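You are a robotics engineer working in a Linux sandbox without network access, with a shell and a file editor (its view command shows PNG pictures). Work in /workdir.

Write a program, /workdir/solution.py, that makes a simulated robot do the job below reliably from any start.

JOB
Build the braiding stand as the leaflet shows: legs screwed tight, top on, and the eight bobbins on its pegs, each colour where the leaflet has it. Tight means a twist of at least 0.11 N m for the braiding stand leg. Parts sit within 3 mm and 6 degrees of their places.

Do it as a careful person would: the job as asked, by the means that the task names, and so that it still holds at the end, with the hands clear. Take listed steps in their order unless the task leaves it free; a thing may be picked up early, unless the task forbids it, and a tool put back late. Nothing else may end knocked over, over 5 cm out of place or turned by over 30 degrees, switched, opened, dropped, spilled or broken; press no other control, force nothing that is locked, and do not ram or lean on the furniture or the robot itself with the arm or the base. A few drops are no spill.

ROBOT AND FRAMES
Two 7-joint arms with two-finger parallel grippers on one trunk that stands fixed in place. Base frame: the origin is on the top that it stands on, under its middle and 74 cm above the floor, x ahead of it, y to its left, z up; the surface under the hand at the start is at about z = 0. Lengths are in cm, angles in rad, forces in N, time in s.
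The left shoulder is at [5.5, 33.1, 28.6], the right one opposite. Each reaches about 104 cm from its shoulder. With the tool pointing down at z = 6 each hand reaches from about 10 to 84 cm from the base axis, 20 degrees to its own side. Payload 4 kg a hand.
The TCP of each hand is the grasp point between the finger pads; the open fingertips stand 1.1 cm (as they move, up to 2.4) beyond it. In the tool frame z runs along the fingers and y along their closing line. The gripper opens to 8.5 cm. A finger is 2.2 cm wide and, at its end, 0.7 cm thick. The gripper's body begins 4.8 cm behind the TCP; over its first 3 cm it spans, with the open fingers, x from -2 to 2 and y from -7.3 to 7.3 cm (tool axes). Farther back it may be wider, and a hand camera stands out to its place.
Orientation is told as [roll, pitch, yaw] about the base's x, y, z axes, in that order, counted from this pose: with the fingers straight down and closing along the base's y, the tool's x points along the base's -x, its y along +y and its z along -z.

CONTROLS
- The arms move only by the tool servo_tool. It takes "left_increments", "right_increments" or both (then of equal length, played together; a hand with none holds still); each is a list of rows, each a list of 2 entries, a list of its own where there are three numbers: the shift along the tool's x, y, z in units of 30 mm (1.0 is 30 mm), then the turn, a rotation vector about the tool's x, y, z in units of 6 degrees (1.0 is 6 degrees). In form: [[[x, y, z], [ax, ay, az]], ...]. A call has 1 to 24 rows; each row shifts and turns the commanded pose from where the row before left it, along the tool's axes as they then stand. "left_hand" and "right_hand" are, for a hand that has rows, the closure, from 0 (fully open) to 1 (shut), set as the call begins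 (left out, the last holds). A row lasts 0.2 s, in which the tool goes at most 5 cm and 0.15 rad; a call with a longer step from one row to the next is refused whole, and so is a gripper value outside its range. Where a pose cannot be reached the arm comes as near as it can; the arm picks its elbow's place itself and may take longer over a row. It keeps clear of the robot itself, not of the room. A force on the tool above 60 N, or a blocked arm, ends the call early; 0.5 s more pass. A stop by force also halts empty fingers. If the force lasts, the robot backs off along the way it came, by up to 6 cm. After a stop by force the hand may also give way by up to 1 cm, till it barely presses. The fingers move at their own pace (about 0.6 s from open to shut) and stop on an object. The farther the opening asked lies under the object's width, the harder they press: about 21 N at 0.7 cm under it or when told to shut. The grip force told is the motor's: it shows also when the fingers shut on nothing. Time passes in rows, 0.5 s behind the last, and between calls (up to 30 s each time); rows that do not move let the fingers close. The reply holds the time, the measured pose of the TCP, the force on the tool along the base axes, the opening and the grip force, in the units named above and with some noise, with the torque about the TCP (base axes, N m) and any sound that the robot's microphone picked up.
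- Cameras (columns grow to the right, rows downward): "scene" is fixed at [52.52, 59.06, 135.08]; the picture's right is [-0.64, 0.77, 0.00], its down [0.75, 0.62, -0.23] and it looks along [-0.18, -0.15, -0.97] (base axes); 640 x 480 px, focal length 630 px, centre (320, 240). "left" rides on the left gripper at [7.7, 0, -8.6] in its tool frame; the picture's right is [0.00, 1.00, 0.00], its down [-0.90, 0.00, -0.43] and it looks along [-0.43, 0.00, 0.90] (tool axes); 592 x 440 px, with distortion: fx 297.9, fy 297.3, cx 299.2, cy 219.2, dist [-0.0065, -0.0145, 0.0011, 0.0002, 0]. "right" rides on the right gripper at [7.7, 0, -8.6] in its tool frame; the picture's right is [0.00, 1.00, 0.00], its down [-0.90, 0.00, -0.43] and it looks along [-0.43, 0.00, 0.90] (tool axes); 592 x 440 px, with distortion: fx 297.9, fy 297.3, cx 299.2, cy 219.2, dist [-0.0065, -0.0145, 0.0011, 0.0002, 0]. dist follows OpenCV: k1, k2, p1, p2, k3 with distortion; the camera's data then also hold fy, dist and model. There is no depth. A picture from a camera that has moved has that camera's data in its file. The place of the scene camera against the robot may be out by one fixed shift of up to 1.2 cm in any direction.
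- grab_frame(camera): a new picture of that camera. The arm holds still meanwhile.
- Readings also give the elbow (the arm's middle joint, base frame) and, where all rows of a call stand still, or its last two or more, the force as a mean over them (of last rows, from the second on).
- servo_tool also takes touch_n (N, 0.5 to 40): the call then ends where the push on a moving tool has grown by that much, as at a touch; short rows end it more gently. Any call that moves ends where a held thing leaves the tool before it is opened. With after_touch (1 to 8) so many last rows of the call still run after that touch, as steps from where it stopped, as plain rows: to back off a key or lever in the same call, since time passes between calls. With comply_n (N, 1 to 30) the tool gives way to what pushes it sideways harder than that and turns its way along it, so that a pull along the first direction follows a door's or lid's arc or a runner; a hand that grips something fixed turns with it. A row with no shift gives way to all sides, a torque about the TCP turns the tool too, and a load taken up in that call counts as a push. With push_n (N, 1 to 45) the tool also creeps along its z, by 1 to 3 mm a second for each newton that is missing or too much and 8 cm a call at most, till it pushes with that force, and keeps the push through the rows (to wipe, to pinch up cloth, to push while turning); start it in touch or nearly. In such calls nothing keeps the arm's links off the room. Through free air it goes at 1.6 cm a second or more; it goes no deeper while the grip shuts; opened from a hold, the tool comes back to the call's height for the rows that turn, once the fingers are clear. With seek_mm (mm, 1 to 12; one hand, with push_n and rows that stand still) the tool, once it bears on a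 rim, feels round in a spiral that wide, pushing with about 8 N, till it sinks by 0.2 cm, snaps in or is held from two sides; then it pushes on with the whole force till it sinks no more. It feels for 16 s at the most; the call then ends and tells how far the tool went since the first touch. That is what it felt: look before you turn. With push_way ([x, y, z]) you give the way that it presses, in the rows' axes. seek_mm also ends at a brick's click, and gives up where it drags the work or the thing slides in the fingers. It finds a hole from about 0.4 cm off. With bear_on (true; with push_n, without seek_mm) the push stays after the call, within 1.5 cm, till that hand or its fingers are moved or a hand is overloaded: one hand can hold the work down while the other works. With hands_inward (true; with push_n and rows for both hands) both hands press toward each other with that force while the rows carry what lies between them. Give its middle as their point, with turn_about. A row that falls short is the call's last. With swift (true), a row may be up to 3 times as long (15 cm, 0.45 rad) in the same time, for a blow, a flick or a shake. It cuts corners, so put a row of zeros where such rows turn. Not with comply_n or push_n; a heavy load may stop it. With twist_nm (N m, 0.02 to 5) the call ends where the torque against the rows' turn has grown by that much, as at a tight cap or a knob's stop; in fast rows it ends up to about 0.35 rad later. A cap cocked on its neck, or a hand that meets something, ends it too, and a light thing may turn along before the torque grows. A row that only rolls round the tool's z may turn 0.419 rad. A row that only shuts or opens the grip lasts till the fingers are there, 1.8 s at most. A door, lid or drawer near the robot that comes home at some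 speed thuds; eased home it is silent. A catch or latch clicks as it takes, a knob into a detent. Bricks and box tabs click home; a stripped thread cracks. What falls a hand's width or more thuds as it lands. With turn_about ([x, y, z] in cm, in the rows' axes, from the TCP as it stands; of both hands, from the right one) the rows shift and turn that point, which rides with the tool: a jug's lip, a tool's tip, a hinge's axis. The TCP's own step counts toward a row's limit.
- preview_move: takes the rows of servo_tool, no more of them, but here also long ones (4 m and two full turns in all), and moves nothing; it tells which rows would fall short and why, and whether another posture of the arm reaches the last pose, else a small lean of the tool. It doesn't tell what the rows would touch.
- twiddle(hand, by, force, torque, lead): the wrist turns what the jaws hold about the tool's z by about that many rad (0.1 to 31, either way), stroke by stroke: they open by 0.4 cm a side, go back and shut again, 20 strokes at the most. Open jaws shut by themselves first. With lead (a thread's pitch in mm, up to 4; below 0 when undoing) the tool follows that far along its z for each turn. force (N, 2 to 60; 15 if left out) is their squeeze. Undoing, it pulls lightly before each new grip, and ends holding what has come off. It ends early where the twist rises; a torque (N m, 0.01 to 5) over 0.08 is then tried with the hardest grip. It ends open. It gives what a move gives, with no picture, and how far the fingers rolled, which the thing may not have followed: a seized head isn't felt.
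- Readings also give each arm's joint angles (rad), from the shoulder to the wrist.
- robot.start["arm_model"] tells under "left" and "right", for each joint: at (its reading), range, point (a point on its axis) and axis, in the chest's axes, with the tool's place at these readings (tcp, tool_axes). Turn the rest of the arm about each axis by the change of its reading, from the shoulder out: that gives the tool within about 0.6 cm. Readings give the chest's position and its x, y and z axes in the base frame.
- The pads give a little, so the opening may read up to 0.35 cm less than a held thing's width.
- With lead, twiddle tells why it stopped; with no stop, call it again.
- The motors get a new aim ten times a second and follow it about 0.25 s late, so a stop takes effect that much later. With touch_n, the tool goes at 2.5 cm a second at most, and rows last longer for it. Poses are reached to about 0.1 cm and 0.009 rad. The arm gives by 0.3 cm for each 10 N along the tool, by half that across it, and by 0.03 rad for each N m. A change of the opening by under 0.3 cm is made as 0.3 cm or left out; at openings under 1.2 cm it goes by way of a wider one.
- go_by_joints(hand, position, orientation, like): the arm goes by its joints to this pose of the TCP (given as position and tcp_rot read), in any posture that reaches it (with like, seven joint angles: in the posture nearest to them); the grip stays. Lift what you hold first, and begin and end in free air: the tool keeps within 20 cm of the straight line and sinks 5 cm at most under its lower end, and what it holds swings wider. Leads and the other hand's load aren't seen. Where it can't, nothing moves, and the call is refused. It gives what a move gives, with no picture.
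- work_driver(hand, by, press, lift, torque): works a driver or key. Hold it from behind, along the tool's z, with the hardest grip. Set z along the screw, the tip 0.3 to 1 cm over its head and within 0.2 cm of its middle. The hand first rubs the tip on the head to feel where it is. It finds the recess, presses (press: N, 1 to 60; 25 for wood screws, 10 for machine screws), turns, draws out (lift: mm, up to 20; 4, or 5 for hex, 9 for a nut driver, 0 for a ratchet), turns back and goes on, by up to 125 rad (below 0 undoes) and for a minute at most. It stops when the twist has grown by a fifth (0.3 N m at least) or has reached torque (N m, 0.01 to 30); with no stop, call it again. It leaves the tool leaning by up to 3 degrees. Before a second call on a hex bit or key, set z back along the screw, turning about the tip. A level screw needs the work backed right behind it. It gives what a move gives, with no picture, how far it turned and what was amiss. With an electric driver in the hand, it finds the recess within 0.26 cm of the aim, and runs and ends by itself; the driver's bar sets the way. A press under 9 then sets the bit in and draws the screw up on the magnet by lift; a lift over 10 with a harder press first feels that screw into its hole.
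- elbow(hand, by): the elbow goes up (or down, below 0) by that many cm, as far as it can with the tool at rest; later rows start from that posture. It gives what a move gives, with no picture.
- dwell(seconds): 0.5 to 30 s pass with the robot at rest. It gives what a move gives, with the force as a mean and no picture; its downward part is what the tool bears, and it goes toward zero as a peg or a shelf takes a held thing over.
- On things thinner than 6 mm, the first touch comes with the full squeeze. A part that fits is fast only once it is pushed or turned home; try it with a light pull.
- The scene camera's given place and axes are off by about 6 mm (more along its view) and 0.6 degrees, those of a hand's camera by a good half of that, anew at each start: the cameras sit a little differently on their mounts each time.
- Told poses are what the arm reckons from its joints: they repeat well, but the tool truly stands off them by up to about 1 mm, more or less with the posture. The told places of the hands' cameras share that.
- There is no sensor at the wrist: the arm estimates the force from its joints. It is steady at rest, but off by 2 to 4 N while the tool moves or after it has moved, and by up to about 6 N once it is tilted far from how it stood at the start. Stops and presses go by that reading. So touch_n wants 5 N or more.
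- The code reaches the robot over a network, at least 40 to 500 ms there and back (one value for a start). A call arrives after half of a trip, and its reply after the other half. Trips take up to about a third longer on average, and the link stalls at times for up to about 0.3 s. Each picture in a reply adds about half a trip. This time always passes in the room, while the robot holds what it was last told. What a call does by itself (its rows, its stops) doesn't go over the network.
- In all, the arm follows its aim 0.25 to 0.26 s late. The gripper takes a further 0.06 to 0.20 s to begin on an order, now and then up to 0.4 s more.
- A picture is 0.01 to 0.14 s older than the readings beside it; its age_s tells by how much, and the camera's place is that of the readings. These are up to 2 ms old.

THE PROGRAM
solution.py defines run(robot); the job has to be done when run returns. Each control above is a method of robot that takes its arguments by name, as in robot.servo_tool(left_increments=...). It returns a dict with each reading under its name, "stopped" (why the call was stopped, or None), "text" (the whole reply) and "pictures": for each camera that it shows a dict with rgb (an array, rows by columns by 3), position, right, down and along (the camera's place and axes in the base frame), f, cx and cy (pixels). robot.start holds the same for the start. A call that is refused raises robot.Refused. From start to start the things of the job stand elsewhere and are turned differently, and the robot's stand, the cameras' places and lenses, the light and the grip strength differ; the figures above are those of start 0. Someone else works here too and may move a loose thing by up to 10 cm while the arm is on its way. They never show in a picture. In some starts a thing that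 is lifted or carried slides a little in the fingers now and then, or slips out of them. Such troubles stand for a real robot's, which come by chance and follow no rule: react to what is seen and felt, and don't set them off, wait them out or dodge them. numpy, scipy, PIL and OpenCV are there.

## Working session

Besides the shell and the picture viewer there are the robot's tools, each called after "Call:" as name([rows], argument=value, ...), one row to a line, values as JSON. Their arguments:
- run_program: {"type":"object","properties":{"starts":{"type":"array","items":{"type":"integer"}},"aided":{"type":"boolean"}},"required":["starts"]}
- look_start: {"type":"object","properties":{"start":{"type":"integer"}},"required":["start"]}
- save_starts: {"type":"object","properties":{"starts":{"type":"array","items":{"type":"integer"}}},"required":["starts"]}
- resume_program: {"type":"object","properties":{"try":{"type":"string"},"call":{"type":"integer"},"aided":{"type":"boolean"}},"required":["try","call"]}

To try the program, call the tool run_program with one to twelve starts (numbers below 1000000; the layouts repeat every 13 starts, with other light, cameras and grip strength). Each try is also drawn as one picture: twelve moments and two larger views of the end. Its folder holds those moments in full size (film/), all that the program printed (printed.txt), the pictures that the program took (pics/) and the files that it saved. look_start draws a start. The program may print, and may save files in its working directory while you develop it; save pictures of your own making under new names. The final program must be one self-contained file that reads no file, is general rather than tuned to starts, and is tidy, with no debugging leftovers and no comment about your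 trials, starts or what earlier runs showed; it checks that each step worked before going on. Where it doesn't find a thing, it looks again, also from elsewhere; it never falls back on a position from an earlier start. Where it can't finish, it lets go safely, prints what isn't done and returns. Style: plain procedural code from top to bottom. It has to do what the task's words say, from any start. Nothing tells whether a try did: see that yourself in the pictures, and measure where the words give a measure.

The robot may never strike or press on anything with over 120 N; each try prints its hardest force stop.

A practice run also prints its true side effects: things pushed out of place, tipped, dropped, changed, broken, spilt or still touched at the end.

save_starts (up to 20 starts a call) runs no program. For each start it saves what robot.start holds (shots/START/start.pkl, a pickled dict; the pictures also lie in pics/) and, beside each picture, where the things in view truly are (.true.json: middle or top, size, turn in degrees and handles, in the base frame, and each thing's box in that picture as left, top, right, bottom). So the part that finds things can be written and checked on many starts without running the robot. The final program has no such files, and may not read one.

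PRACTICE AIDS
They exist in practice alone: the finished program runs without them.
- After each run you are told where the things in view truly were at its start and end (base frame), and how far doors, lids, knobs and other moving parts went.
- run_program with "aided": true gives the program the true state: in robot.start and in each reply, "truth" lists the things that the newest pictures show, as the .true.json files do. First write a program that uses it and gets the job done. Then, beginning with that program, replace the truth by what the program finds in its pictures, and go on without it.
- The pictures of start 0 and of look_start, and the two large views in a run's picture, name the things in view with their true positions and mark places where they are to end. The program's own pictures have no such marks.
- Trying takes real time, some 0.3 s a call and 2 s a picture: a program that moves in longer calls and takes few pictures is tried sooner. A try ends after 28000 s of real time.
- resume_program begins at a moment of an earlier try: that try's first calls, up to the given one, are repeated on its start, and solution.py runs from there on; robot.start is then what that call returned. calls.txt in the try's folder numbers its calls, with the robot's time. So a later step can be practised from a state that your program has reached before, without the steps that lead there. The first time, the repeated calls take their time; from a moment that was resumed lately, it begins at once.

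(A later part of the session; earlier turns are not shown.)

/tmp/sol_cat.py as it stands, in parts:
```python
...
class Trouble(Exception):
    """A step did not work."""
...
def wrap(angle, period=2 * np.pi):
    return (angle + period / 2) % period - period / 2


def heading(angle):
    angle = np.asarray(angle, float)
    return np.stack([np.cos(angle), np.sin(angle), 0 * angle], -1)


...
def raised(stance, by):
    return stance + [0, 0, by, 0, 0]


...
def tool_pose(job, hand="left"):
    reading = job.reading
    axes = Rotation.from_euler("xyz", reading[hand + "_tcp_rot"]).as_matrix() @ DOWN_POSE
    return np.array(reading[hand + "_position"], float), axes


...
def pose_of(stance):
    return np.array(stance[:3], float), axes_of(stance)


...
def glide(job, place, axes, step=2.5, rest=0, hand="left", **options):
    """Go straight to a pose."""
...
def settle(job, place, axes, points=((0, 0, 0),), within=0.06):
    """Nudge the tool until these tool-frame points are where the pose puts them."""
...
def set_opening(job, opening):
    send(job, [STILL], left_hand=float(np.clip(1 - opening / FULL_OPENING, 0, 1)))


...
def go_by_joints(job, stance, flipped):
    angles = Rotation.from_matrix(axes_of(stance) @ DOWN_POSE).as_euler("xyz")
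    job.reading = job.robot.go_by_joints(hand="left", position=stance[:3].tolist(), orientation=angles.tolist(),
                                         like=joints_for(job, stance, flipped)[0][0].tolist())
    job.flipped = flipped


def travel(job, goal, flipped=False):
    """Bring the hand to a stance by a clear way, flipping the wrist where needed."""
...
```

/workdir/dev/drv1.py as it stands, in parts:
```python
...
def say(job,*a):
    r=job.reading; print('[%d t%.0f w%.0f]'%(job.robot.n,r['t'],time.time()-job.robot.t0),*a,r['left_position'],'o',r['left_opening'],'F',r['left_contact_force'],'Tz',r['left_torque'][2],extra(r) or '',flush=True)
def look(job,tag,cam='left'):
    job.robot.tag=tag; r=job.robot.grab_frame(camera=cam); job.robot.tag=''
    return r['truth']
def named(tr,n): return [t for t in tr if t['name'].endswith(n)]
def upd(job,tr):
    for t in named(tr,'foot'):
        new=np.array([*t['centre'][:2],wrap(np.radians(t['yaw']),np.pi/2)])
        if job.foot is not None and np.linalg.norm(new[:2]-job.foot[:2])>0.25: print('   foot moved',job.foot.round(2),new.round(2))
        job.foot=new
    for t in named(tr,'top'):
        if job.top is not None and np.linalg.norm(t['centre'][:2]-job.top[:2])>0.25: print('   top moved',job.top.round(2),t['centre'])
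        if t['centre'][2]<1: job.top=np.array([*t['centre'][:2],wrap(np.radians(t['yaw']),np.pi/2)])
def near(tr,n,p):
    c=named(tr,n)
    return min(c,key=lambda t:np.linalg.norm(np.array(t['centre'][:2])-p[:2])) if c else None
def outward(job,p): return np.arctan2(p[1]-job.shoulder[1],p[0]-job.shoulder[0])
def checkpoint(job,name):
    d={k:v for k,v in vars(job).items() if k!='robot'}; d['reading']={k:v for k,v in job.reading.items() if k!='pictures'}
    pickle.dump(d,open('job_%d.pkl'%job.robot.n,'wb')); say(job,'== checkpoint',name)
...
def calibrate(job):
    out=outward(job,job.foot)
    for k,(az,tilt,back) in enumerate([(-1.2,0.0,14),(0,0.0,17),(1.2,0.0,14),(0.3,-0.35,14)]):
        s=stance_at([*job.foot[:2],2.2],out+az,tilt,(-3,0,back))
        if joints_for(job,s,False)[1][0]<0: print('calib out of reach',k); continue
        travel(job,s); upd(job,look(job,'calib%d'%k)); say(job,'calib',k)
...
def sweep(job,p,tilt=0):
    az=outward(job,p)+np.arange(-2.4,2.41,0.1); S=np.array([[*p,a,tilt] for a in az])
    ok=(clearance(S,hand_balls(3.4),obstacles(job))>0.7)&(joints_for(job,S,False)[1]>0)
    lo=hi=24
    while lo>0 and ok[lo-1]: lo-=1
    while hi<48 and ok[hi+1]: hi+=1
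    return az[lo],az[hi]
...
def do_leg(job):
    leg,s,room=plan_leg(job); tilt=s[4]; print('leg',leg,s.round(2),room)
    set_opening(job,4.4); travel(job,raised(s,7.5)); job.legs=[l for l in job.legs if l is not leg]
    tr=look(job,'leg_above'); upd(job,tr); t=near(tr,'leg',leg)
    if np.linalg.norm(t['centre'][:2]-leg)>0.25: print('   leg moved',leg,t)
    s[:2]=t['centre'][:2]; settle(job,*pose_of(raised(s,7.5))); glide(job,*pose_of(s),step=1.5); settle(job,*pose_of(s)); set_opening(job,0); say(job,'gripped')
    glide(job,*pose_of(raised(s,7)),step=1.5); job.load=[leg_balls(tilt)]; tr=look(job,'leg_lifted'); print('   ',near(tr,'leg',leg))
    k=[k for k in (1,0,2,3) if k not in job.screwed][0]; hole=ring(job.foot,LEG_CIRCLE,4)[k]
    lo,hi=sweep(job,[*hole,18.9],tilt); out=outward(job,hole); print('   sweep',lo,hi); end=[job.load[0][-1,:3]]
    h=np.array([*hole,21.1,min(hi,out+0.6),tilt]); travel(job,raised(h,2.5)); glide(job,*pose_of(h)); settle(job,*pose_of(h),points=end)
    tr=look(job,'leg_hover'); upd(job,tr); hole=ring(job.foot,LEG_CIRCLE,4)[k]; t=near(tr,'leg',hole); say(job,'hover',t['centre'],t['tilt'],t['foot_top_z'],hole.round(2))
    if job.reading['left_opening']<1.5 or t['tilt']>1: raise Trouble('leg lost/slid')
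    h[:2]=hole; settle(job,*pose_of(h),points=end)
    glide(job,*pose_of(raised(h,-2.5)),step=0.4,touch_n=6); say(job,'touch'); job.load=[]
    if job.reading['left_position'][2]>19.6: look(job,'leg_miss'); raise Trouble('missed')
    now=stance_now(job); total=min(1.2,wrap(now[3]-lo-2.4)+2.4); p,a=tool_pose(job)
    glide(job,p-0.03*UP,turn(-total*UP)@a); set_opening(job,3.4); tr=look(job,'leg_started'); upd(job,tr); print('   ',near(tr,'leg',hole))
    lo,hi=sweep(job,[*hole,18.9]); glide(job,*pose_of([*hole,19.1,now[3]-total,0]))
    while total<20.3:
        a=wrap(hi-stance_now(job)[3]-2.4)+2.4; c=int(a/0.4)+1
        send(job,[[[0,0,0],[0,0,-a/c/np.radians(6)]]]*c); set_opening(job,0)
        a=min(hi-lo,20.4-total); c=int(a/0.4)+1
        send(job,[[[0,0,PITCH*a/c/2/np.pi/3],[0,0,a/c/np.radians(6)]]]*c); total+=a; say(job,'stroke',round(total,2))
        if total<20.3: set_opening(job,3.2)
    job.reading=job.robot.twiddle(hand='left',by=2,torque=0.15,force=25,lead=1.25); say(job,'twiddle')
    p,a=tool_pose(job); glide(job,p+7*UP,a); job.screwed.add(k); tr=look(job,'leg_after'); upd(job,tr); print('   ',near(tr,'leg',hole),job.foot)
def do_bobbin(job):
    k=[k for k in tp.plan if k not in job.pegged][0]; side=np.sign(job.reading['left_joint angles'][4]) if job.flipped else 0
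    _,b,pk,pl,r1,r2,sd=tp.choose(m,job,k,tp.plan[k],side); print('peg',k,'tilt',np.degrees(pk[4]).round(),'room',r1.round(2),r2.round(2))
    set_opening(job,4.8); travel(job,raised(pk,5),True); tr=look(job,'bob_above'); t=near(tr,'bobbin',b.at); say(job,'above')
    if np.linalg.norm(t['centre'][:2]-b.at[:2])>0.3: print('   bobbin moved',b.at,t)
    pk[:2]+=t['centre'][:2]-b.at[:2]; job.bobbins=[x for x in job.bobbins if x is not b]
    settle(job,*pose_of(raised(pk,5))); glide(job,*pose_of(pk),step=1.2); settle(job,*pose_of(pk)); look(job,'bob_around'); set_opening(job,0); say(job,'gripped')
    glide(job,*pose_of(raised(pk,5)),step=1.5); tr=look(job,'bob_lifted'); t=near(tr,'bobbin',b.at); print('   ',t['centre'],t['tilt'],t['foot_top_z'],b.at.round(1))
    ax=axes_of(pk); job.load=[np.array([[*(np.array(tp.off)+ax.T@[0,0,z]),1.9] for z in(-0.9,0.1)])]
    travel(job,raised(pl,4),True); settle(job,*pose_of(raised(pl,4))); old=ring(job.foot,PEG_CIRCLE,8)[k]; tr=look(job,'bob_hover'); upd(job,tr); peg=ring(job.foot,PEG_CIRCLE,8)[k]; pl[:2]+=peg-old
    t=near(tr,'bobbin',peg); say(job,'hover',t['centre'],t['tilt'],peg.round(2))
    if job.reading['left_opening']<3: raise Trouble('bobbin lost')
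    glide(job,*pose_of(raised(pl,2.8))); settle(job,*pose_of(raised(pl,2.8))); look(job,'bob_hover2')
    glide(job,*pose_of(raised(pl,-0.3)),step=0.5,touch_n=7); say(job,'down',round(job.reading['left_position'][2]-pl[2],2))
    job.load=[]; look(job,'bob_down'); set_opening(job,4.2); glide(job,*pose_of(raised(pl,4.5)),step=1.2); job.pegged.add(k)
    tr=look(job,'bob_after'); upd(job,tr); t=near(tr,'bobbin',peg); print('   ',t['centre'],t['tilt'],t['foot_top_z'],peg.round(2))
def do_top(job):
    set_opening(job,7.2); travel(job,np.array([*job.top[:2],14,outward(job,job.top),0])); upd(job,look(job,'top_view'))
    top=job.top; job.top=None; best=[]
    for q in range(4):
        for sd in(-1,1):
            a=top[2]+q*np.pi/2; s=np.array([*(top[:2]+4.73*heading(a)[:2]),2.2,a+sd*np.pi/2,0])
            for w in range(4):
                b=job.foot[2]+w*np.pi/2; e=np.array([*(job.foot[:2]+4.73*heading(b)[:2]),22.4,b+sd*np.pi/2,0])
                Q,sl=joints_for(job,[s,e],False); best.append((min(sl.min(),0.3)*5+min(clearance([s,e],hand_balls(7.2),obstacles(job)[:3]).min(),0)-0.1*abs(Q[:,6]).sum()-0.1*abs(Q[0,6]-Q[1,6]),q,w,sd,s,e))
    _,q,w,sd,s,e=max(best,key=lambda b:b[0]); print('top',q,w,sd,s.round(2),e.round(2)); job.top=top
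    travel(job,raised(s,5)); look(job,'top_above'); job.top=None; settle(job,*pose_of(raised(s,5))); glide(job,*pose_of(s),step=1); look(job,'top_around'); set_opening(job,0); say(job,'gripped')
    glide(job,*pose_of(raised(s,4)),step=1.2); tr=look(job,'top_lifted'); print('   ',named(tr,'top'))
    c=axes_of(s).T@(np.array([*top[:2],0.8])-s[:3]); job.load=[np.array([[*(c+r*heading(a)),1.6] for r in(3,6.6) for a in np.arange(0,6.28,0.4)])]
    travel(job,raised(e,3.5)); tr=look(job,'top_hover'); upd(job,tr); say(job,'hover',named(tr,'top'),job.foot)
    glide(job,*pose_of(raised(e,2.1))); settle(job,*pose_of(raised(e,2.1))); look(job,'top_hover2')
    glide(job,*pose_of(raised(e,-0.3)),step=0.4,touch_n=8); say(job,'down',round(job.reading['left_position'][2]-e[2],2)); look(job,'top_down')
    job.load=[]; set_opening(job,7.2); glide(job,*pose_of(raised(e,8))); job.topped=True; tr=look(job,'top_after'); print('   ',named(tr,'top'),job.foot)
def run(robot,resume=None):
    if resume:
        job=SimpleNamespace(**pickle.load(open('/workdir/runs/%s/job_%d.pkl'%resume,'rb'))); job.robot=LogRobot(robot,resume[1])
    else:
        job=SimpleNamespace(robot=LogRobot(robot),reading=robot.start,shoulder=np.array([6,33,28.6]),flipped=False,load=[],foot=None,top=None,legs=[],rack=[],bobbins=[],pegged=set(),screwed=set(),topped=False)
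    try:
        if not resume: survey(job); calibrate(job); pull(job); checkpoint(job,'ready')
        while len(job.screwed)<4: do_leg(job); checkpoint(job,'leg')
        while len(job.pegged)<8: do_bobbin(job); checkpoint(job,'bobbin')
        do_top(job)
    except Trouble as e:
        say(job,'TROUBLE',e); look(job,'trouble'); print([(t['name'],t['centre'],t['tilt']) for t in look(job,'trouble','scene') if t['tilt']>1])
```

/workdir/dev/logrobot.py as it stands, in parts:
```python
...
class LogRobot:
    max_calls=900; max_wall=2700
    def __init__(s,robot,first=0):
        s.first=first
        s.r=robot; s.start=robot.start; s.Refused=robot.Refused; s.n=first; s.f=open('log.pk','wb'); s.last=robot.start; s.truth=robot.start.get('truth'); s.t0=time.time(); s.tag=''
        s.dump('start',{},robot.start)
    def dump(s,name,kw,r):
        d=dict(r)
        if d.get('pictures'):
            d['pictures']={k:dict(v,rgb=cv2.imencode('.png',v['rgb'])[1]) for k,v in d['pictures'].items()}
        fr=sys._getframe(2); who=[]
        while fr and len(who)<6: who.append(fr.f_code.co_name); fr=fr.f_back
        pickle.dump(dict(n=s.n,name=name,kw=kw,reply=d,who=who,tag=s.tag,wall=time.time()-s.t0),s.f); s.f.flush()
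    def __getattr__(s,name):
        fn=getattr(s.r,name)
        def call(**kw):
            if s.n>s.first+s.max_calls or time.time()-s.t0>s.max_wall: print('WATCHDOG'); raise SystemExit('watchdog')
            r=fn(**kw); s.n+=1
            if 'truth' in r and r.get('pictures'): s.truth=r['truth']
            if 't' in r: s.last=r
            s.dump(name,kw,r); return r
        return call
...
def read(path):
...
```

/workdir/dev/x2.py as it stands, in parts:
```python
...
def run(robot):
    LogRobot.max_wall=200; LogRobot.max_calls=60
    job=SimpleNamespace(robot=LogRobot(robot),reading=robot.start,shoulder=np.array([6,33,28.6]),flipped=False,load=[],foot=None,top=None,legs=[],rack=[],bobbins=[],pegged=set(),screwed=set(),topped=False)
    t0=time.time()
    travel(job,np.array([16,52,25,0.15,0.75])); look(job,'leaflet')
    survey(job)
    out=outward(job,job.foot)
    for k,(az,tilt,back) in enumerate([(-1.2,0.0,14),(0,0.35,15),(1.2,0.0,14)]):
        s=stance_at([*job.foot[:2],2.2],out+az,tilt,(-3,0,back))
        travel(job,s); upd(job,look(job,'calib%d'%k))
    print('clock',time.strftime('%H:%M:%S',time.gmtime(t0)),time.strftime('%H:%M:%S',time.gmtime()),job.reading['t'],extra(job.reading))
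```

Call:
run_program(starts=[100,101,102,103,106,108,109,110], aided=true)

```text
start 100: the program ran to its end; ended at 33 s after 18 calls; force stops 0; side effects: none; picture: runs/012_start100/film.png
truly, at the start (base frame, cm): braiding stand foot middle [24.5, 38.0, 2.3], turned 90.0 degrees; braiding stand top middle [33.9, 14.2, 0.8], turned 113.0 degrees; braiding bobbin middle [18.8, 63.8, 2.1], turned 85.0 degrees; braiding bobbin middle [31.4, 56.1, 2.1], turned 125.0 degrees; braiding bobbin middle [25.4, 63.2, 2.1], turned 165.0 degrees; braiding bobbin middle [11.6, 57.8, 2.1], turned -155.0 degrees; braiding bobbin middle [31.9, 62.6, 2.1], turned -115.0 degrees; braiding bobbin middle [12.2, 64.4, 2.1], turned -75.0 degrees; braiding bobbin middle [18.2, 57.2, 2.1], turned -35.0 degrees; braiding bobbin middle [24.8, 56.7, 2.1], turned 5.0 degrees; braiding stand leg middle [17.8, 11.0, 11.1], turned 82.0 degrees; braiding stand leg middle [11.5, 11.9, 11.1], turned 82.0 degrees; braiding stand leg middle [18.7, 17.4, 11.1], turned 82.0 degrees; braiding stand leg middle [12.3, 18.2, 11.1], turned 82.0 degrees; bobbin tray middle [21.8, 60.2, 0.7], turned 85.0 degrees; stand leg rack middle [15.1, 14.6, 2.2], turned 82.0 degrees
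truly, at the end (base frame, cm): braiding stand foot middle [24.5, 38.0, 2.3], turned 90.0 degrees; braiding stand top middle [33.9, 14.2, 0.8], turned 113.0 degrees; braiding bobbin middle [18.8, 63.8, 2.1], turned 85.0 degrees; braiding bobbin middle [31.4, 56.1, 2.1], turned 125.0 degrees; braiding bobbin middle [25.4, 63.2, 2.1], turned 165.0 degrees; braiding bobbin middle [11.6, 57.8, 2.1], turned -155.0 degrees; braiding bobbin middle [31.9, 62.6, 2.1], turned -115.0 degrees; braiding bobbin middle [12.2, 64.4, 2.1], turned -75.0 degrees; braiding bobbin middle [24.8, 56.7, 2.1], turned 5.0 degrees; braiding stand leg middle [17.8, 11.0, 11.1], turned 82.0 degrees; braiding stand leg middle [11.5, 11.9, 11.1], turned 82.0 degrees; braiding stand leg middle [18.7, 17.4, 11.1], turned 82.0 degrees; braiding stand leg middle [12.3, 18.2, 11.1], turned 82.0 degrees; bobbin tray middle [21.8, 60.2, 0.7], turned 85.0 degrees; stand leg rack middle [15.1, 14.6, 2.2], turned 82.0 degrees; braiding stand leaflet middle [-11.1, 34.0, 13.3], turned 90.0 degrees
4 legs
clock 13:26:32 13:27:20 32.7 []

start 101: the program ran to its end; ended at 34 s after 18 calls; force stops 0; side effects: none; picture: runs/012_start101/film.png
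truly, at the start (base frame, cm): braiding stand foot middle [24.1, 32.8, 2.3], turned 90.0 degrees; braiding stand top middle [29.5, 7.3, 0.8], turned 100.0 degrees; braiding bobbin middle [19.7, 59.5, 2.1], turned 83.0 degrees; braiding bobbin middle [32.0, 51.3, 2.1], turned 123.0 degrees; braiding bobbin middle [26.3, 58.7, 2.1], turned 163.0 degrees; braiding bobbin middle [12.4, 53.7, 2.1], turned -157.0 degrees; braiding bobbin middle [32.8, 57.9, 2.1], turned -117.0 degrees; braiding bobbin middle [13.2, 60.3, 2.1], turned -77.0 degrees; braiding bobbin middle [18.9, 52.9, 2.1], turned -37.0 degrees; braiding bobbin middle [25.5, 52.1, 2.1], turned 3.0 degrees; braiding stand leg middle [12.7, 9.7, 11.1], turned 93.0 degrees; braiding stand leg middle [6.3, 9.3, 11.1], turned 93.0 degrees; braiding stand leg middle [12.4, 16.1, 11.1], turned 93.0 degrees; braiding stand leg middle [6.0, 15.7, 11.1], turned 93.0 degrees; bobbin tray middle [22.6, 55.8, 0.7], turned 83.0 degrees; stand leg rack middle [9.3, 12.7, 2.2], turned 93.0 degrees
truly, at the end (base frame, cm): braiding stand foot middle [24.1, 32.8, 2.3], turned 90.0 degrees; braiding stand top middle [29.5, 7.3, 0.8], turned 100.0 degrees; braiding bobbin middle [19.7, 59.5, 2.1], turned 83.0 degrees; braiding bobbin middle [32.0, 51.3, 2.1], turned 123.0 degrees; braiding bobbin middle [26.3, 58.7, 2.1], turned 163.0 degrees; braiding bobbin middle [12.4, 53.7, 2.1], turned -157.0 degrees; braiding bobbin middle [32.8, 57.9, 2.1], turned -117.0 degrees; braiding bobbin middle [18.9, 52.9, 2.1], turned -37.0 degrees; braiding bobbin middle [25.5, 52.1, 2.1], turned 3.0 degrees; braiding stand leg middle [12.7, 9.7, 11.1], turned 93.0 degrees; braiding stand leg middle [6.3, 9.3, 11.1], turned 93.0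 degrees; braiding stand leg middle [12.4, 16.1, 11.1], turned 93.0 degrees; braiding stand leg middle [6.0, 15.7, 11.1], turned 93.0 degrees; bobbin tray middle [22.6, 55.8, 0.7], turned 83.0 degrees; stand leg rack middle [9.3, 12.7, 2.2], turned 93.0 degrees; braiding stand leaflet middle [-10.6, 43.8, 13.3], turned 88.0 degrees
4 legs
clock 13:26:33 13:27:27 33.3 []

start 102: the program ran to its end; ended at 29 s after 18 calls; force stops 0; side effects: none; picture: runs/012_start102/film.png
truly, at the start (base frame, cm): braiding stand foot middle [27.9, 28.1, 2.3], turned 89.0 degrees; braiding stand top middle [32.0, -0.5, 0.8], turned 98.0 degrees; braiding bobbin middle [25.6, 56.7, 2.1], turned 79.0 degrees; braiding bobbin middle [37.3, 47.7, 2.1], turned 119.0 degrees; braiding bobbin middle [32.0, 55.4, 2.1], turned 159.0 degrees; braiding bobbin middle [17.8, 51.4, 2.1], turned -161.0 degrees; braiding bobbin middle [38.5, 54.2, 2.1], turned -121.0 degrees; braiding bobbin middle [19.1, 57.9, 2.1], turned -81.0 degrees; braiding bobbin middle [24.3, 50.2, 2.1], turned -41.0 degrees; braiding bobbin middle [30.8, 48.9, 2.1], turned -1.0 degrees; braiding stand leg middle [16.4, 1.7, 11.1], turned 98.0 degrees; braiding stand leg middle [10.1, 0.7, 11.1], turned 98.0 degrees; braiding stand leg middle [15.5, 8.0, 11.1], turned 98.0 degrees; braiding stand leg middle [9.2, 7.1, 11.1], turned 98.0 degrees; bobbin tray middle [28.2, 52.8, 0.7], turned 79.0 degrees; stand leg rack middle [12.8, 4.4, 2.2], turned 98.0 degrees
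truly, at the end (base frame, cm): braiding stand foot middle [27.9, 28.1, 2.3], turned 89.0 degrees; braiding stand top middle [32.0, -0.5, 0.8], turned 98.0 degrees; braiding bobbin middle [25.6, 56.7, 2.1], turned 79.0 degrees; braiding bobbin middle [37.3, 47.7, 2.1], turned 119.0 degrees; braiding bobbin middle [32.0, 55.4, 2.1], turned 159.0 degrees; braiding bobbin middle [17.8, 51.4, 2.1], turned -161.0 degrees; braiding bobbin middle [38.5, 54.2, 2.1], turned -121.0 degrees; braiding bobbin middle [19.1, 57.9, 2.1], turned -81.0 degrees; braiding bobbin middle [24.3, 50.2, 2.1], turned -41.0 degrees; braiding bobbin middle [30.8, 48.9, 2.1], turned -1.0 degrees; braiding stand leg middle [16.4, 1.7, 11.1], turned 98.0 degrees; braiding stand leg middle [10.1, 0.7, 11.1], turned 98.0 degrees; braiding stand leg middle [15.5, 8.0, 11.1], turned 98.0 degrees; braiding stand leg middle [9.2, 7.1, 11.1], turned 98.0 degrees; bobbin tray middle [28.2, 52.8, 0.7], turned 79.0 degrees; stand leg rack middle [12.8, 4.4, 2.2], turned 98.0 degrees
4 legs
clock 13:26:59 13:27:45 29.0 []

start 103: the program ran to its end; ended at 29 s after 18 calls; force stops 0; side effects: none; picture: runs/012_start103/film.png
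truly, at the start (base frame, cm): braiding stand foot middle [24.5, 38.0, 2.3], turned 90.0 degrees; braiding stand top middle [31.4, 12.6, 0.8], turned 108.0 degrees; braiding bobbin middle [14.6, 62.3, 2.1], turned 90.0 degrees; braiding bobbin middle [27.8, 55.7, 2.1], turned 130.0 degrees; braiding bobbin middle [21.2, 62.3, 2.1], turned 170.0 degrees; braiding bobbin middle [8.0, 55.8, 2.1], turned -150.0 degrees; braiding bobbin middle [27.8, 62.3, 2.1], turned -110.0 degrees; braiding bobbin middle [8.0, 62.4, 2.1], turned -70.0 degrees; braiding bobbin middle [14.6, 55.7, 2.1], turned -30.0 degrees; braiding bobbin middle [21.2, 55.7, 2.1], turned 10.0 degrees; braiding stand leg middle [12.6, 10.8, 11.1], turned 74.0 degrees; braiding stand leg middle [6.4, 12.5, 11.1], turned 74.0 degrees; braiding stand leg middle [14.3, 16.9, 11.1], turned 74.0 degrees; braiding stand leg middle [8.2, 18.7, 11.1], turned 74.0 degrees; bobbin tray middle [17.9, 59.0, 0.7], turned 90.0 degrees; stand leg rack middle [10.4, 14.7, 2.2], turned 74.0 degrees
truly, at the end (base frame, cm): braiding stand foot middle [24.5, 38.0, 2.3], turned 90.0 degrees; braiding stand top middle [31.4, 12.6, 0.8], turned 108.0 degrees; braiding bobbin middle [14.6, 62.3, 2.1], turned 90.0 degrees; braiding bobbin middle [27.8, 55.7, 2.1], turned 130.0 degrees; braiding bobbin middle [21.2, 62.3, 2.1], turned 170.0 degrees; braiding bobbin middle [8.0, 55.8, 2.1], turned -150.0 degrees; braiding bobbin middle [27.8, 62.3, 2.1], turned -110.0 degrees; braiding bobbin middle [8.0, 62.4, 2.1], turned -70.0 degrees; braiding bobbin middle [14.6, 55.7, 2.1], turned -30.0 degrees; braiding bobbin middle [21.2, 55.7, 2.1], turned 10.0 degrees; braiding stand leg middle [6.4, 12.5, 11.1], turned 74.0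 degrees; braiding stand leg middle [14.3, 16.9, 11.1], turned 74.0 degrees; braiding stand leg middle [8.2, 18.7, 11.1], turned 74.0 degrees; bobbin tray middle [17.9, 59.0, 0.7], turned 90.0 degrees; stand leg rack middle [10.4, 14.7, 2.2], turned 74.0 degrees; braiding stand leaflet middle [-11.5, 31.8, 13.3], turned 91.0 degrees
4 legs
clock 13:26:58 13:27:44 28.6 []

start 106: the program ran to its end; ended at 34 s after 18 calls; force stops 0; side effects: none; picture: runs/012_start106/film.png
truly, at the start (base frame, cm): braiding stand foot middle [28.1, 34.4, 2.3], turned 91.0 degrees; braiding stand top middle [32.5, 9.5, 0.8], turned 116.0 degrees; braiding bobbin middle [21.1, 59.6, 2.1], turned 89.0 degrees; braiding bobbin middle [34.2, 52.8, 2.1], turned 129.0 degrees; braiding bobbin middle [27.7, 59.5, 2.1], turned 169.0 degrees; braiding bobbin middle [14.4, 53.0, 2.1], turned -151.0 degrees; braiding bobbin middle [34.3, 59.4, 2.1], turned -111.0 degrees; braiding bobbin middle [14.5, 59.6, 2.1], turned -71.0 degrees; braiding bobbin middle [21.0, 53.0, 2.1], turned -31.0 degrees; braiding bobbin middle [27.6, 52.9, 2.1], turned 9.0 degrees; braiding stand leg middle [15.8, 9.1, 11.1], turned 104.0 degrees; braiding stand leg middle [9.6, 7.5, 11.1], turned 104.0 degrees; braiding stand leg middle [14.2, 15.3, 11.1], turned 104.0 degrees; braiding stand leg middle [8.0, 13.7, 11.1], turned 104.0 degrees; bobbin tray middle [24.3, 56.2, 0.7], turned 89.0 degrees; stand leg rack middle [11.9, 11.4, 2.2], turned 104.0 degrees
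truly, at the end (base frame, cm): braiding stand foot middle [28.1, 34.4, 2.3], turned 91.0 degrees; braiding stand top middle [32.5, 9.5, 0.8], turned 116.0 degrees; braiding bobbin middle [21.1, 59.6, 2.1], turned 89.0 degrees; braiding bobbin middle [34.2, 52.8, 2.1], turned 129.0 degrees; braiding bobbin middle [27.7, 59.5, 2.1], turned 169.0 degrees; braiding bobbin middle [14.4, 53.0, 2.1], turned -151.0 degrees; braiding bobbin middle [34.3, 59.4, 2.1], turned -111.0 degrees; braiding bobbin middle [14.5, 59.6, 2.1], turned -71.0 degrees; braiding bobbin middle [21.0, 53.0, 2.1], turned -31.0 degrees; braiding bobbin middle [27.6, 52.9, 2.1], turned 9.0 degrees; braiding stand leg middle [15.8, 9.1, 11.1], turned 104.0 degrees; braiding stand leg middle [14.2, 15.3, 11.1], turned 104.0 degrees; braiding stand leg middle [8.0, 13.7, 11.1], turned 104.0 degrees; bobbin tray middle [24.3, 56.2, 0.7], turned 89.0 degrees; stand leg rack middle [11.9, 11.4, 2.2], turned 104.0 degrees; braiding stand leaflet middle [-10.3, 29.3, 13.3], turned 92.0 degrees
4 legs
clock 13:26:32 13:27:26 33.3 []

start 108: the program ran to its end; ended at 28 s after 18 calls; force stops 0; side effects: none; picture: runs/012_start108/film.png
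truly, at the start (base frame, cm): braiding stand foot middle [24.6, 39.4, 2.3], turned 90.0 degrees; braiding stand top middle [30.8, 10.3, 0.8], turned 111.0 degrees; braiding bobbin middle [20.2, 65.5, 2.1], turned 93.0 degrees; braiding bobbin middle [33.7, 59.6, 2.1], turned 133.0 degrees; braiding bobbin middle [26.8, 65.9, 2.1], turned 173.0 degrees; braiding bobbin middle [13.9, 58.6, 2.1], turned -147.0 degrees; braiding bobbin middle [33.4, 66.2, 2.1], turned -107.0 degrees; braiding bobbin middle [13.6, 65.2, 2.1], turned -67.0 degrees; braiding bobbin middle [20.5, 59.0, 2.1], turned -27.0 degrees; braiding bobbin middle [27.1, 59.3, 2.1], turned 13.0 degrees; braiding stand leg middle [16.2, 10.9, 11.1], turned 92.0 degrees; braiding stand leg middle [9.8, 10.7, 11.1], turned 92.0 degrees; braiding stand leg middle [16.0, 17.3, 11.1], turned 92.0 degrees; braiding stand leg middle [9.6, 17.1, 11.1], turned 92.0 degrees; bobbin tray middle [23.7, 62.4, 0.7], turned 93.0 degrees; stand leg rack middle [12.9, 14.0, 2.2], turned 92.0 degrees
truly, at the end (base frame, cm): braiding stand foot middle [24.6, 39.4, 2.3], turned 90.0 degrees; braiding stand top middle [30.8, 10.3, 0.8], turned 111.0 degrees; braiding bobbin middle [20.2, 65.5, 2.1], turned 93.0 degrees; braiding bobbin middle [33.7, 59.6, 2.1], turned 133.0 degrees; braiding bobbin middle [26.8, 65.9, 2.1], turned 173.0 degrees; braiding bobbin middle [13.9, 58.6, 2.1], turned -147.0 degrees; braiding bobbin middle [33.4, 66.2, 2.1], turned -107.0 degrees; braiding bobbin middle [13.6, 65.2, 2.1], turned -67.0 degrees; braiding bobbin middle [20.5, 59.0, 2.1], turned -27.0 degrees; braiding bobbin middle [27.1, 59.3, 2.1], turned 13.0 degrees; braiding stand leg middle [16.2, 10.9, 11.1], turned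 92.0 degrees; braiding stand leg middle [9.8, 10.7, 11.1], turned 92.0 degrees; braiding stand leg middle [16.0, 17.3, 11.1], turned 92.0 degrees; braiding stand leg middle [9.6, 17.1, 11.1], turned 92.0 degrees; bobbin tray middle [23.7, 62.4, 0.7], turned 93.0 degrees; stand leg rack middle [12.9, 14.0, 2.2], turned 92.0 degrees
4 legs
clock 13:27:00 13:27:43 27.7 []

start 109: the program ran to its end; ended at 35 s after 18 calls; force stops 0; side effects: none; picture: runs/012_start109/film.png
truly, at the start (base frame, cm): braiding stand foot middle [24.1, 33.2, 2.3], turned 89.0 degrees; braiding stand top middle [34.4, 7.4, 0.8], turned 109.0 degrees; braiding bobbin middle [13.8, 60.6, 2.1], turned 81.0 degrees; braiding bobbin middle [25.7, 51.9, 2.1], turned 121.0 degrees; braiding bobbin middle [20.3, 59.5, 2.1], turned 161.0 degrees; braiding bobbin middle [6.2, 55.1, 2.1], turned -159.0 degrees; braiding bobbin middle [26.8, 58.5, 2.1], turned -119.0 degrees; braiding bobbin middle [7.3, 61.7, 2.1], turned -79.0 degrees; braiding bobbin middle [12.7, 54.1, 2.1], turned -39.0 degrees; braiding bobbin middle [19.2, 53.0, 2.1], turned 1.0 degrees; braiding stand leg middle [16.2, 7.7, 11.1], turned 84.0 degrees; braiding stand leg middle [9.9, 8.4, 11.1], turned 84.0 degrees; braiding stand leg middle [16.9, 14.1, 11.1], turned 84.0 degrees; braiding stand leg middle [10.5, 14.7, 11.1], turned 84.0 degrees; bobbin tray middle [16.5, 56.8, 0.7], turned 81.0 degrees; stand leg rack middle [13.4, 11.2, 2.2], turned 84.0 degrees
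truly, at the end (base frame, cm): braiding stand foot middle [24.1, 33.2, 2.3], turned 89.0 degrees; braiding stand top middle [34.4, 7.4, 0.8], turned 109.0 degrees; braiding bobbin middle [13.8, 60.6, 2.1], turned 81.0 degrees; braiding bobbin middle [25.7, 51.9, 2.1], turned 121.0 degrees; braiding bobbin middle [20.3, 59.5, 2.1], turned 161.0 degrees; braiding bobbin middle [6.2, 55.1, 2.1], turned -159.0 degrees; braiding bobbin middle [26.8, 58.5, 2.1], turned -119.0 degrees; braiding bobbin middle [7.3, 61.7, 2.1], turned -79.0 degrees; braiding bobbin middle [12.7, 54.1, 2.1], turned -39.0 degrees; braiding bobbin middle [19.2, 53.0, 2.1], turned 1.0 degrees; braiding stand leg middle [16.2, 7.7, 11.1], turned 84.0 degrees; braiding stand leg middle [9.9, 8.4, 11.1], turned 84.0 degrees; braiding stand leg middle [16.9, 14.1, 11.1], turned 84.0 degrees; braiding stand leg middle [10.5, 14.7, 11.1], turned 84.0 degrees; bobbin tray middle [16.5, 56.8, 0.7], turned 81.0 degrees; stand leg rack middle [13.4, 11.2, 2.2], turned 84.0 degrees
4 legs
clock 13:27:02 13:27:55 34.4 []

start 110: the program ran to its end; ended at 33 s after 18 calls; force stops 0; side effects: none; picture: runs/012_start110/film.png
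truly, at the start (base frame, cm): braiding stand foot middle [27.2, 38.4, 2.3], turned 93.0 degrees; braiding stand top middle [31.8, 13.6, 0.8], turned 109.0 degrees; braiding bobbin middle [16.6, 64.7, 2.1], turned 96.0 degrees; braiding bobbin middle [30.4, 59.4, 2.1], turned 136.0 degrees; braiding bobbin middle [23.2, 65.3, 2.1], turned 176.0 degrees; braiding bobbin middle [10.7, 57.4, 2.1], turned -144.0 degrees; braiding bobbin middle [29.8, 66.0, 2.1], turned -104.0 degrees; braiding bobbin middle [10.1, 64.0, 2.1], turned -64.0 degrees; braiding bobbin middle [17.3, 58.1, 2.1], turned -24.0 degrees; braiding bobbin middle [23.9, 58.8, 2.1], turned 16.0 degrees; braiding stand leg middle [14.4, 12.0, 11.1], turned 75.0 degrees; braiding stand leg middle [8.2, 13.6, 11.1], turned 75.0 degrees; braiding stand leg middle [16.0, 18.1, 11.1], turned 75.0 degrees; braiding stand leg middle [9.9, 19.8, 11.1], turned 75.0 degrees; braiding stand leaflet middle [-11.1, 50.5, 13.3], turned 91.0 degrees; bobbin tray middle [20.3, 61.7, 0.7], turned 96.0 degrees
truly, at the end (base frame, cm): braiding stand foot middle [27.2, 38.4, 2.3], turned 93.0 degrees; braiding stand top middle [31.8, 13.6, 0.8], turned 109.0 degrees; braiding bobbin middle [16.6, 64.7, 2.1], turned 96.0 degrees; braiding bobbin middle [30.4, 59.4, 2.1], turned 136.0 degrees; braiding bobbin middle [23.2, 65.3, 2.1], turned 176.0 degrees; braiding bobbin middle [10.7, 57.4, 2.1], turned -144.0 degrees; braiding bobbin middle [29.8, 66.0, 2.1], turned -104.0 degrees; braiding bobbin middle [10.1, 64.0, 2.1], turned -64.0 degrees; braiding bobbin middle [17.3, 58.1, 2.1], turned -24.0 degrees; braiding bobbin middle [23.9, 58.8, 2.1], turned 16.0 degrees; braiding stand leg middle [8.2, 13.6, 11.1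], turned 75.0 degrees; braiding stand leg middle [16.0, 18.1, 11.1], turned 75.0 degrees; braiding stand leg middle [9.9, 19.8, 11.1], turned 75.0 degrees; bobbin tray middle [20.3, 61.7, 0.7], turned 96.0 degrees; stand leg rack middle [12.1, 15.9, 2.2], turned 75.0 degrees; braiding stand leaflet middle [-11.1, 50.5, 13.3], turned 91.0 degrees
4 legs
clock 13:26:33 13:27:23 32.4 []
```

```bash
cd /workdir; grep -h clock runs/012_*/printed.txt
```

```text
clock 13:26:32 13:27:20 32.7 []
clock 13:26:33 13:27:27 33.3 []
clock 13:26:59 13:27:45 29.0 []
clock 13:26:58 13:27:44 28.6 []
clock 13:26:32 13:27:26 33.3 []
clock 13:27:00 13:27:43 27.7 []
clock 13:27:02 13:27:55 34.4 []
clock 13:26:33 13:27:23 32.4 []
```

```bash
cd /workdir && python - <<'E'
s=open('dev/drv1.py').read()
a=s.index("    lo,hi=sweep(job,[*hole,18.9]); glide(job"); b=s.index("def do_bobbin")
s=s[:a]+'''    glide(job,*pose_of([*hole,19.1,out,0]))
    for _ in range(3):
        job.reading=job.robot.twiddle(hand='left',by=22,torque=0.15,force=25,lead=1.25); say(job,'twiddle',job.reading['left_elbow'],np.round(job.reading['left_joint angles'],1))
        if job.reading['stopped']: break
    p,a=tool_pose(job); glide(job,p+7*UP,a); job.screwed.add(k); tr=look(job,'leg_after'); upd(job,tr); print('   ',near(tr,'leg',hole),job.foot)
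'''+s[b:]
s=s.replace("""    set_opening(job,4.4); travel(job,raised(s,7.5)); job.legs=[l for l in job.legs if l is not leg]
    tr=look(job,'leg_above'); upd(job,tr); t=near(tr,'leg',leg)
    if np.linalg.norm(t['centre'][:2]-leg)>0.25: print('   leg moved',leg,t)
""","""    set_opening(job,4.4); go_by_joints(job,raised(s,8),False); say(job,'above',job.reading['left_elbow']); job.legs=[l for l in job.legs if l is not leg]
    tr=look(job,'leg_above'); upd(job,tr); t=near(tr,'leg',leg)
    if np.linalg.norm(t['centre'][:2]-leg)>0.3:
        print('   LEG MOVED',leg,t); job.legs=[np.array(t['centre'][:2]) for t in named(tr,'leg') if t['foot_top_z'][0]<1]; job.rack=list(job.legs); return
""").replace("settle(job,*pose_of(raised(s,7.5))); ","").replace("h=np.array([*hole,21.1,min(hi,out+0.6),tilt]); travel(job,raised(h,2.5)); glide(job,*pose_of(h)); settle(job,*pose_of(h),points=end)","h=np.array([*hole,21.1,out+0.5,tilt]); travel(job,raised(h,2.5)); glide(job,*pose_of(h),rest=1)")
s=s.replace("total=min(1.2,wrap(now[3]-lo-2.4)+2.4)","total=1.0").replace("lo,hi=sweep(job,[*hole,18.9],tilt); out=outward(job,hole); print('   sweep',lo,hi);","out=outward(job,hole);")
s=s.replace("""    if np.linalg.norm(t['centre'][:2]-b.at[:2])>0.3: print('   bobbin moved',b.at,t)
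""","""    if np.linalg.norm(t['centre'][:2]-b.at[:2])>0.5:
        print('   BOBBIN MOVED',b.at,[(t['centre'],t['tilt']) for t in named(tr,'bobbin')+named(tr,'tray')])
        free=[t for t in named(tr,'bobbin') if t['centre'][2]<3 and all(np.linalg.norm(t['centre'][:2]-x.at[:2])>0.5 for x in job.bobbins)]
        if len(free)!=1: raise Trouble('several moved')
        b.at=np.array([*free[0]['centre'][:2],free[0]['foot_top_z'][1]]); return
""").replace("settle(job,*pose_of(raised(pk,5))); glide(job,*pose_of(pk),step=1.2); settle(job,*pose_of(pk)); look(job,'bob_around');","glide(job,*pose_of(raised(pk,2.5))); glide(job,*pose_of(pk),step=1.2); settle(job,*pose_of(pk),within=0.1);")
s=s.replace("travel(job,raised(pl,4),True); settle(job,*pose_of(raised(pl,4))); old=","pre=raised(pl,4); pre[:3]-=3.4*heading(pl[3]); travel(job,pre,True); look(job,'bob_pre'); glide(job,*pose_of(raised(pl,4)),step=1.2,rest=1); old=")
s=s.replace("look(job,'bob_hover2')","pass").replace("look(job,'bob_down'); ","").replace("glide(job,*pose_of(raised(pl,-0.3)),step=0.5,touch_n=7)","glide(job,*pose_of(raised(pl,-0.2)),step=0.5,touch_n=9)")
s=s.replace("    if job.reading['left_opening']<3: raise","    if job.reading['left_opening']<3 or t['tilt']>8: raise")
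s=s.replace("    set_opening(job,7.2); travel(job,np.array([*job.top","    set_opening(job,7.2); travel(job,np.array([*(job.foot[:2]+3*heading(outward(job,job.foot))[:2]),30,outward(job,job.foot),0])); upd(job,look(job,'legs_view')); travel(job,np.array([*job.top")
s=s.replace("def run(robot,resume=None):\n","def run(robot,resume=None):\n    sys.stdout=open('out.txt','w')\n")
s=s.replace("        while len(job.screwed)<4: do_leg(job); checkpoint(job,'leg')\n        while len(job.pegged)<8: do_bobbin(job); checkpoint(job,'bobbin')","        for _ in range(7):\n            if len(job.screwed)<4: do_leg(job); checkpoint(job,'leg')\n        for _ in range(12):\n            if len(job.pegged)<8: do_bobbin(job); checkpoint(job,'bobbin')")
s=s.replace("[(-1.2,0.0,14),(0,0.0,17),(1.2,0.0,14),(0.3,-0.35,14)]","[(-1.2,0.0,14),(0,0.35,15),(1.2,0.0,14)]")
s=s.replace("say(job,'TROUBLE',e); look(job,'trouble');","say(job,'TROUBLE',e); look(job,'trouble'); job.robot.dwell(seconds=2);")
s=s.replace("if t['tilt']>1])","if t['tilt']>1])\n    finally: sys.stdout.flush()")
open('dev/drv1.py','w').write(s)
E
sed -i 's/max_calls=900; max_wall=2700/max_calls=700; max_wall=1700/' dev/logrobot.py
cat > solution.py <<'E'
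import sys; sys.path.insert(0,'/workdir/dev')
from drv1 import run
E
python -c "import solution"; sed -n '/^def do_leg/,/^def do_top/p' dev/drv1.py | cut -c1-250 | head -60
```

```text
def do_leg(job):
    leg,s,room=plan_leg(job); tilt=s[4]; print('leg',leg,s.round(2),room)
    set_opening(job,4.4); go_by_joints(job,raised(s,8),False); say(job,'above',job.reading['left_elbow']); job.legs=[l for l in job.legs if l is not leg]
    tr=look(job,'leg_above'); upd(job,tr); t=near(tr,'leg',leg)
    if np.linalg.norm(t['centre'][:2]-leg)>0.3:
        print('   LEG MOVED',leg,t); job.legs=[np.array(t['centre'][:2]) for t in named(tr,'leg') if t['foot_top_z'][0]<1]; job.rack=list(job.legs); return
    s[:2]=t['centre'][:2]; glide(job,*pose_of(s),step=1.5); settle(job,*pose_of(s)); set_opening(job,0); say(job,'gripped')
    glide(job,*pose_of(raised(s,7)),step=1.5); job.load=[leg_balls(tilt)]; tr=look(job,'leg_lifted'); print('   ',near(tr,'leg',leg))
    k=[k for k in (1,0,2,3) if k not in job.screwed][0]; hole=ring(job.foot,LEG_CIRCLE,4)[k]
    out=outward(job,hole); end=[job.load[0][-1,:3]]
    h=np.array([*hole,21.1,out+0.5,tilt]); travel(job,raised(h,2.5)); glide(job,*pose_of(h),rest=1)
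    tr=look(job,'leg_hover'); upd(job,tr); hole=ring(job.foot,LEG_CIRCLE,4)[k]; t=near(tr,'leg',hole); say(job,'hover',t['centre'],t['tilt'],t['foot_top_z'],hole.round(2))
    if job.reading['left_opening']<1.5 or t['tilt']>1: raise Trouble('leg lost/slid')
    h[:2]=hole; settle(job,*pose_of(h),points=end)
    glide(job,*pose_of(raised(h,-2.5)),step=0.4,touch_n=6); say(job,'touch'); job.load=[]
    if job.reading['left_position'][2]>19.6: look(job,'leg_miss'); raise Trouble('missed')
    now=stance_now(job); total=1.0; p,a=tool_pose(job)
    glide(job,p-0.03*UP,turn(-total*UP)@a); set_opening(job,3.4); tr=look(job,'leg_started'); upd(job,tr); print('   ',near(tr,'leg',hole))
    glide(job,*pose_of([*hole,19.1,out,0]))
    for _ in range(3):
        job.reading=job.robot.twiddle(hand='left',by=22,torque=0.15,force=25,lead=1.25); say(job,'twiddle',job.reading['left_elbow'],np.round(job.reading['left_joint angles'],1))
        if job.reading['stopped']: break
    p,a=tool_pose(job); glide(job,p+7*UP,a); job.screwed.add(k); tr=look(job,'leg_after'); upd(job,tr); print('   ',near(tr,'leg',hole),job.foot)
def do_bobbin(job):
    k=[k for k in tp.plan if k not in job.pegged][0]; side=np.sign(job.reading['left_joint angles'][4]) if job.flipped else 0
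    _,b,pk,pl,r1,r2,sd=tp.choose(m,job,k,tp.plan[k],side); print('peg',k,'tilt',np.degrees(pk[4]).round(),'room',r1.round(2),r2.round(2))
    set_opening(job,4.8); travel(job,raised(pk,5),True); tr=look(job,'bob_above'); t=near(tr,'bobbin',b.at); say(job,'above')
    if np.linalg.norm(t['centre'][:2]-b.at[:2])>0.5:
        print('   BOBBIN MOVED',b.at,[(t['centre'],t['tilt']) for t in named(tr,'bobbin')+named(tr,'tray')])
        free=[t for t in named(tr,'bobbin') if t['centre'][2]<3 and all(np.linalg.norm(t['centre'][:2]-x.at[:2])>0.5 for x in job.bobbins)]
        if len(free)!=1: raise Trouble('several moved')
        b.at=np.array([*free[0]['centre'][:2],free[0]['foot_top_z'][1]]); return
    pk[:2]+=t['centre'][:2]-b.at[:2]; job.bobbins=[x for x in job.bobbins if x is not b]
    glide(job,*pose_of(raised(pk,2.5))); glide(job,*pose_of(pk),step=1.2); settle(job,*pose_of(pk),within=0.1); set_opening(job,0); say(job,'gripped')
    glide(job,*pose_of(raised(pk,5)),step=1.5); tr=look(job,'bob_lifted'); t=near(tr,'bobbin',b.at); print('   ',t['centre'],t['tilt'],t['foot_top_z'],b.at.round(1))
    ax=axes_of(pk); job.load=[np.array([[*(np.array(tp.off)+ax.T@[0,0,z]),1.9] for z in(-0.9,0.1)])]
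    pre=raised(pl,4); pre[:3]-=3.4*heading(pl[3]); travel(job,pre,True); look(job,'bob_pre'); glide(job,*pose_of(raised(pl,4)),step=1.2,rest=1); old=ring(job.foot,PEG_CIRCLE,8)[k]; tr=look(job,'bob_hover'); upd(job,tr); peg=ring(job.foot,PEG_CIRCLE,8
    t=near(tr,'bobbin',peg); say(job,'hover',t['centre'],t['tilt'],peg.round(2))
    if job.reading['left_opening']<3 or t['tilt']>8: raise Trouble('bobbin lost')
    glide(job,*pose_of(raised(pl,2.8))); settle(job,*pose_of(raised(pl,2.8))); pass
    glide(job,*pose_of(raised(pl,-0.2)),step=0.5,touch_n=9); say(job,'down',round(job.reading['left_position'][2]-pl[2],2))
    job.load=[]; set_opening(job,4.2); glide(job,*pose_of(raised(pl,4.5)),step=1.2); job.pegged.add(k)
    tr=look(job,'bob_after'); upd(job,tr); t=near(tr,'bobbin',peg); print('   ',t['centre'],t['tilt'],t['foot_top_z'],peg.round(2))
def do_top(job):
```

```bash
cd /workdir && python - <<'E'
s=open('dev/drv1.py').read()
s=s.replace("set_opening(job,4.4); go_by_joints(job,raised(s,8),False);","set_opening(job,4.4); p,a=tool_pose(job); glide(job,np.array([*p[:2],30]),a,step=4); go_by_joints(job,raised(s,11.5),False); glide(job,*pose_of(raised(s,7.5)));")
open('dev/drv1.py','w').write(s)
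E
python -c "import solution"
```

```text
(no output)
```

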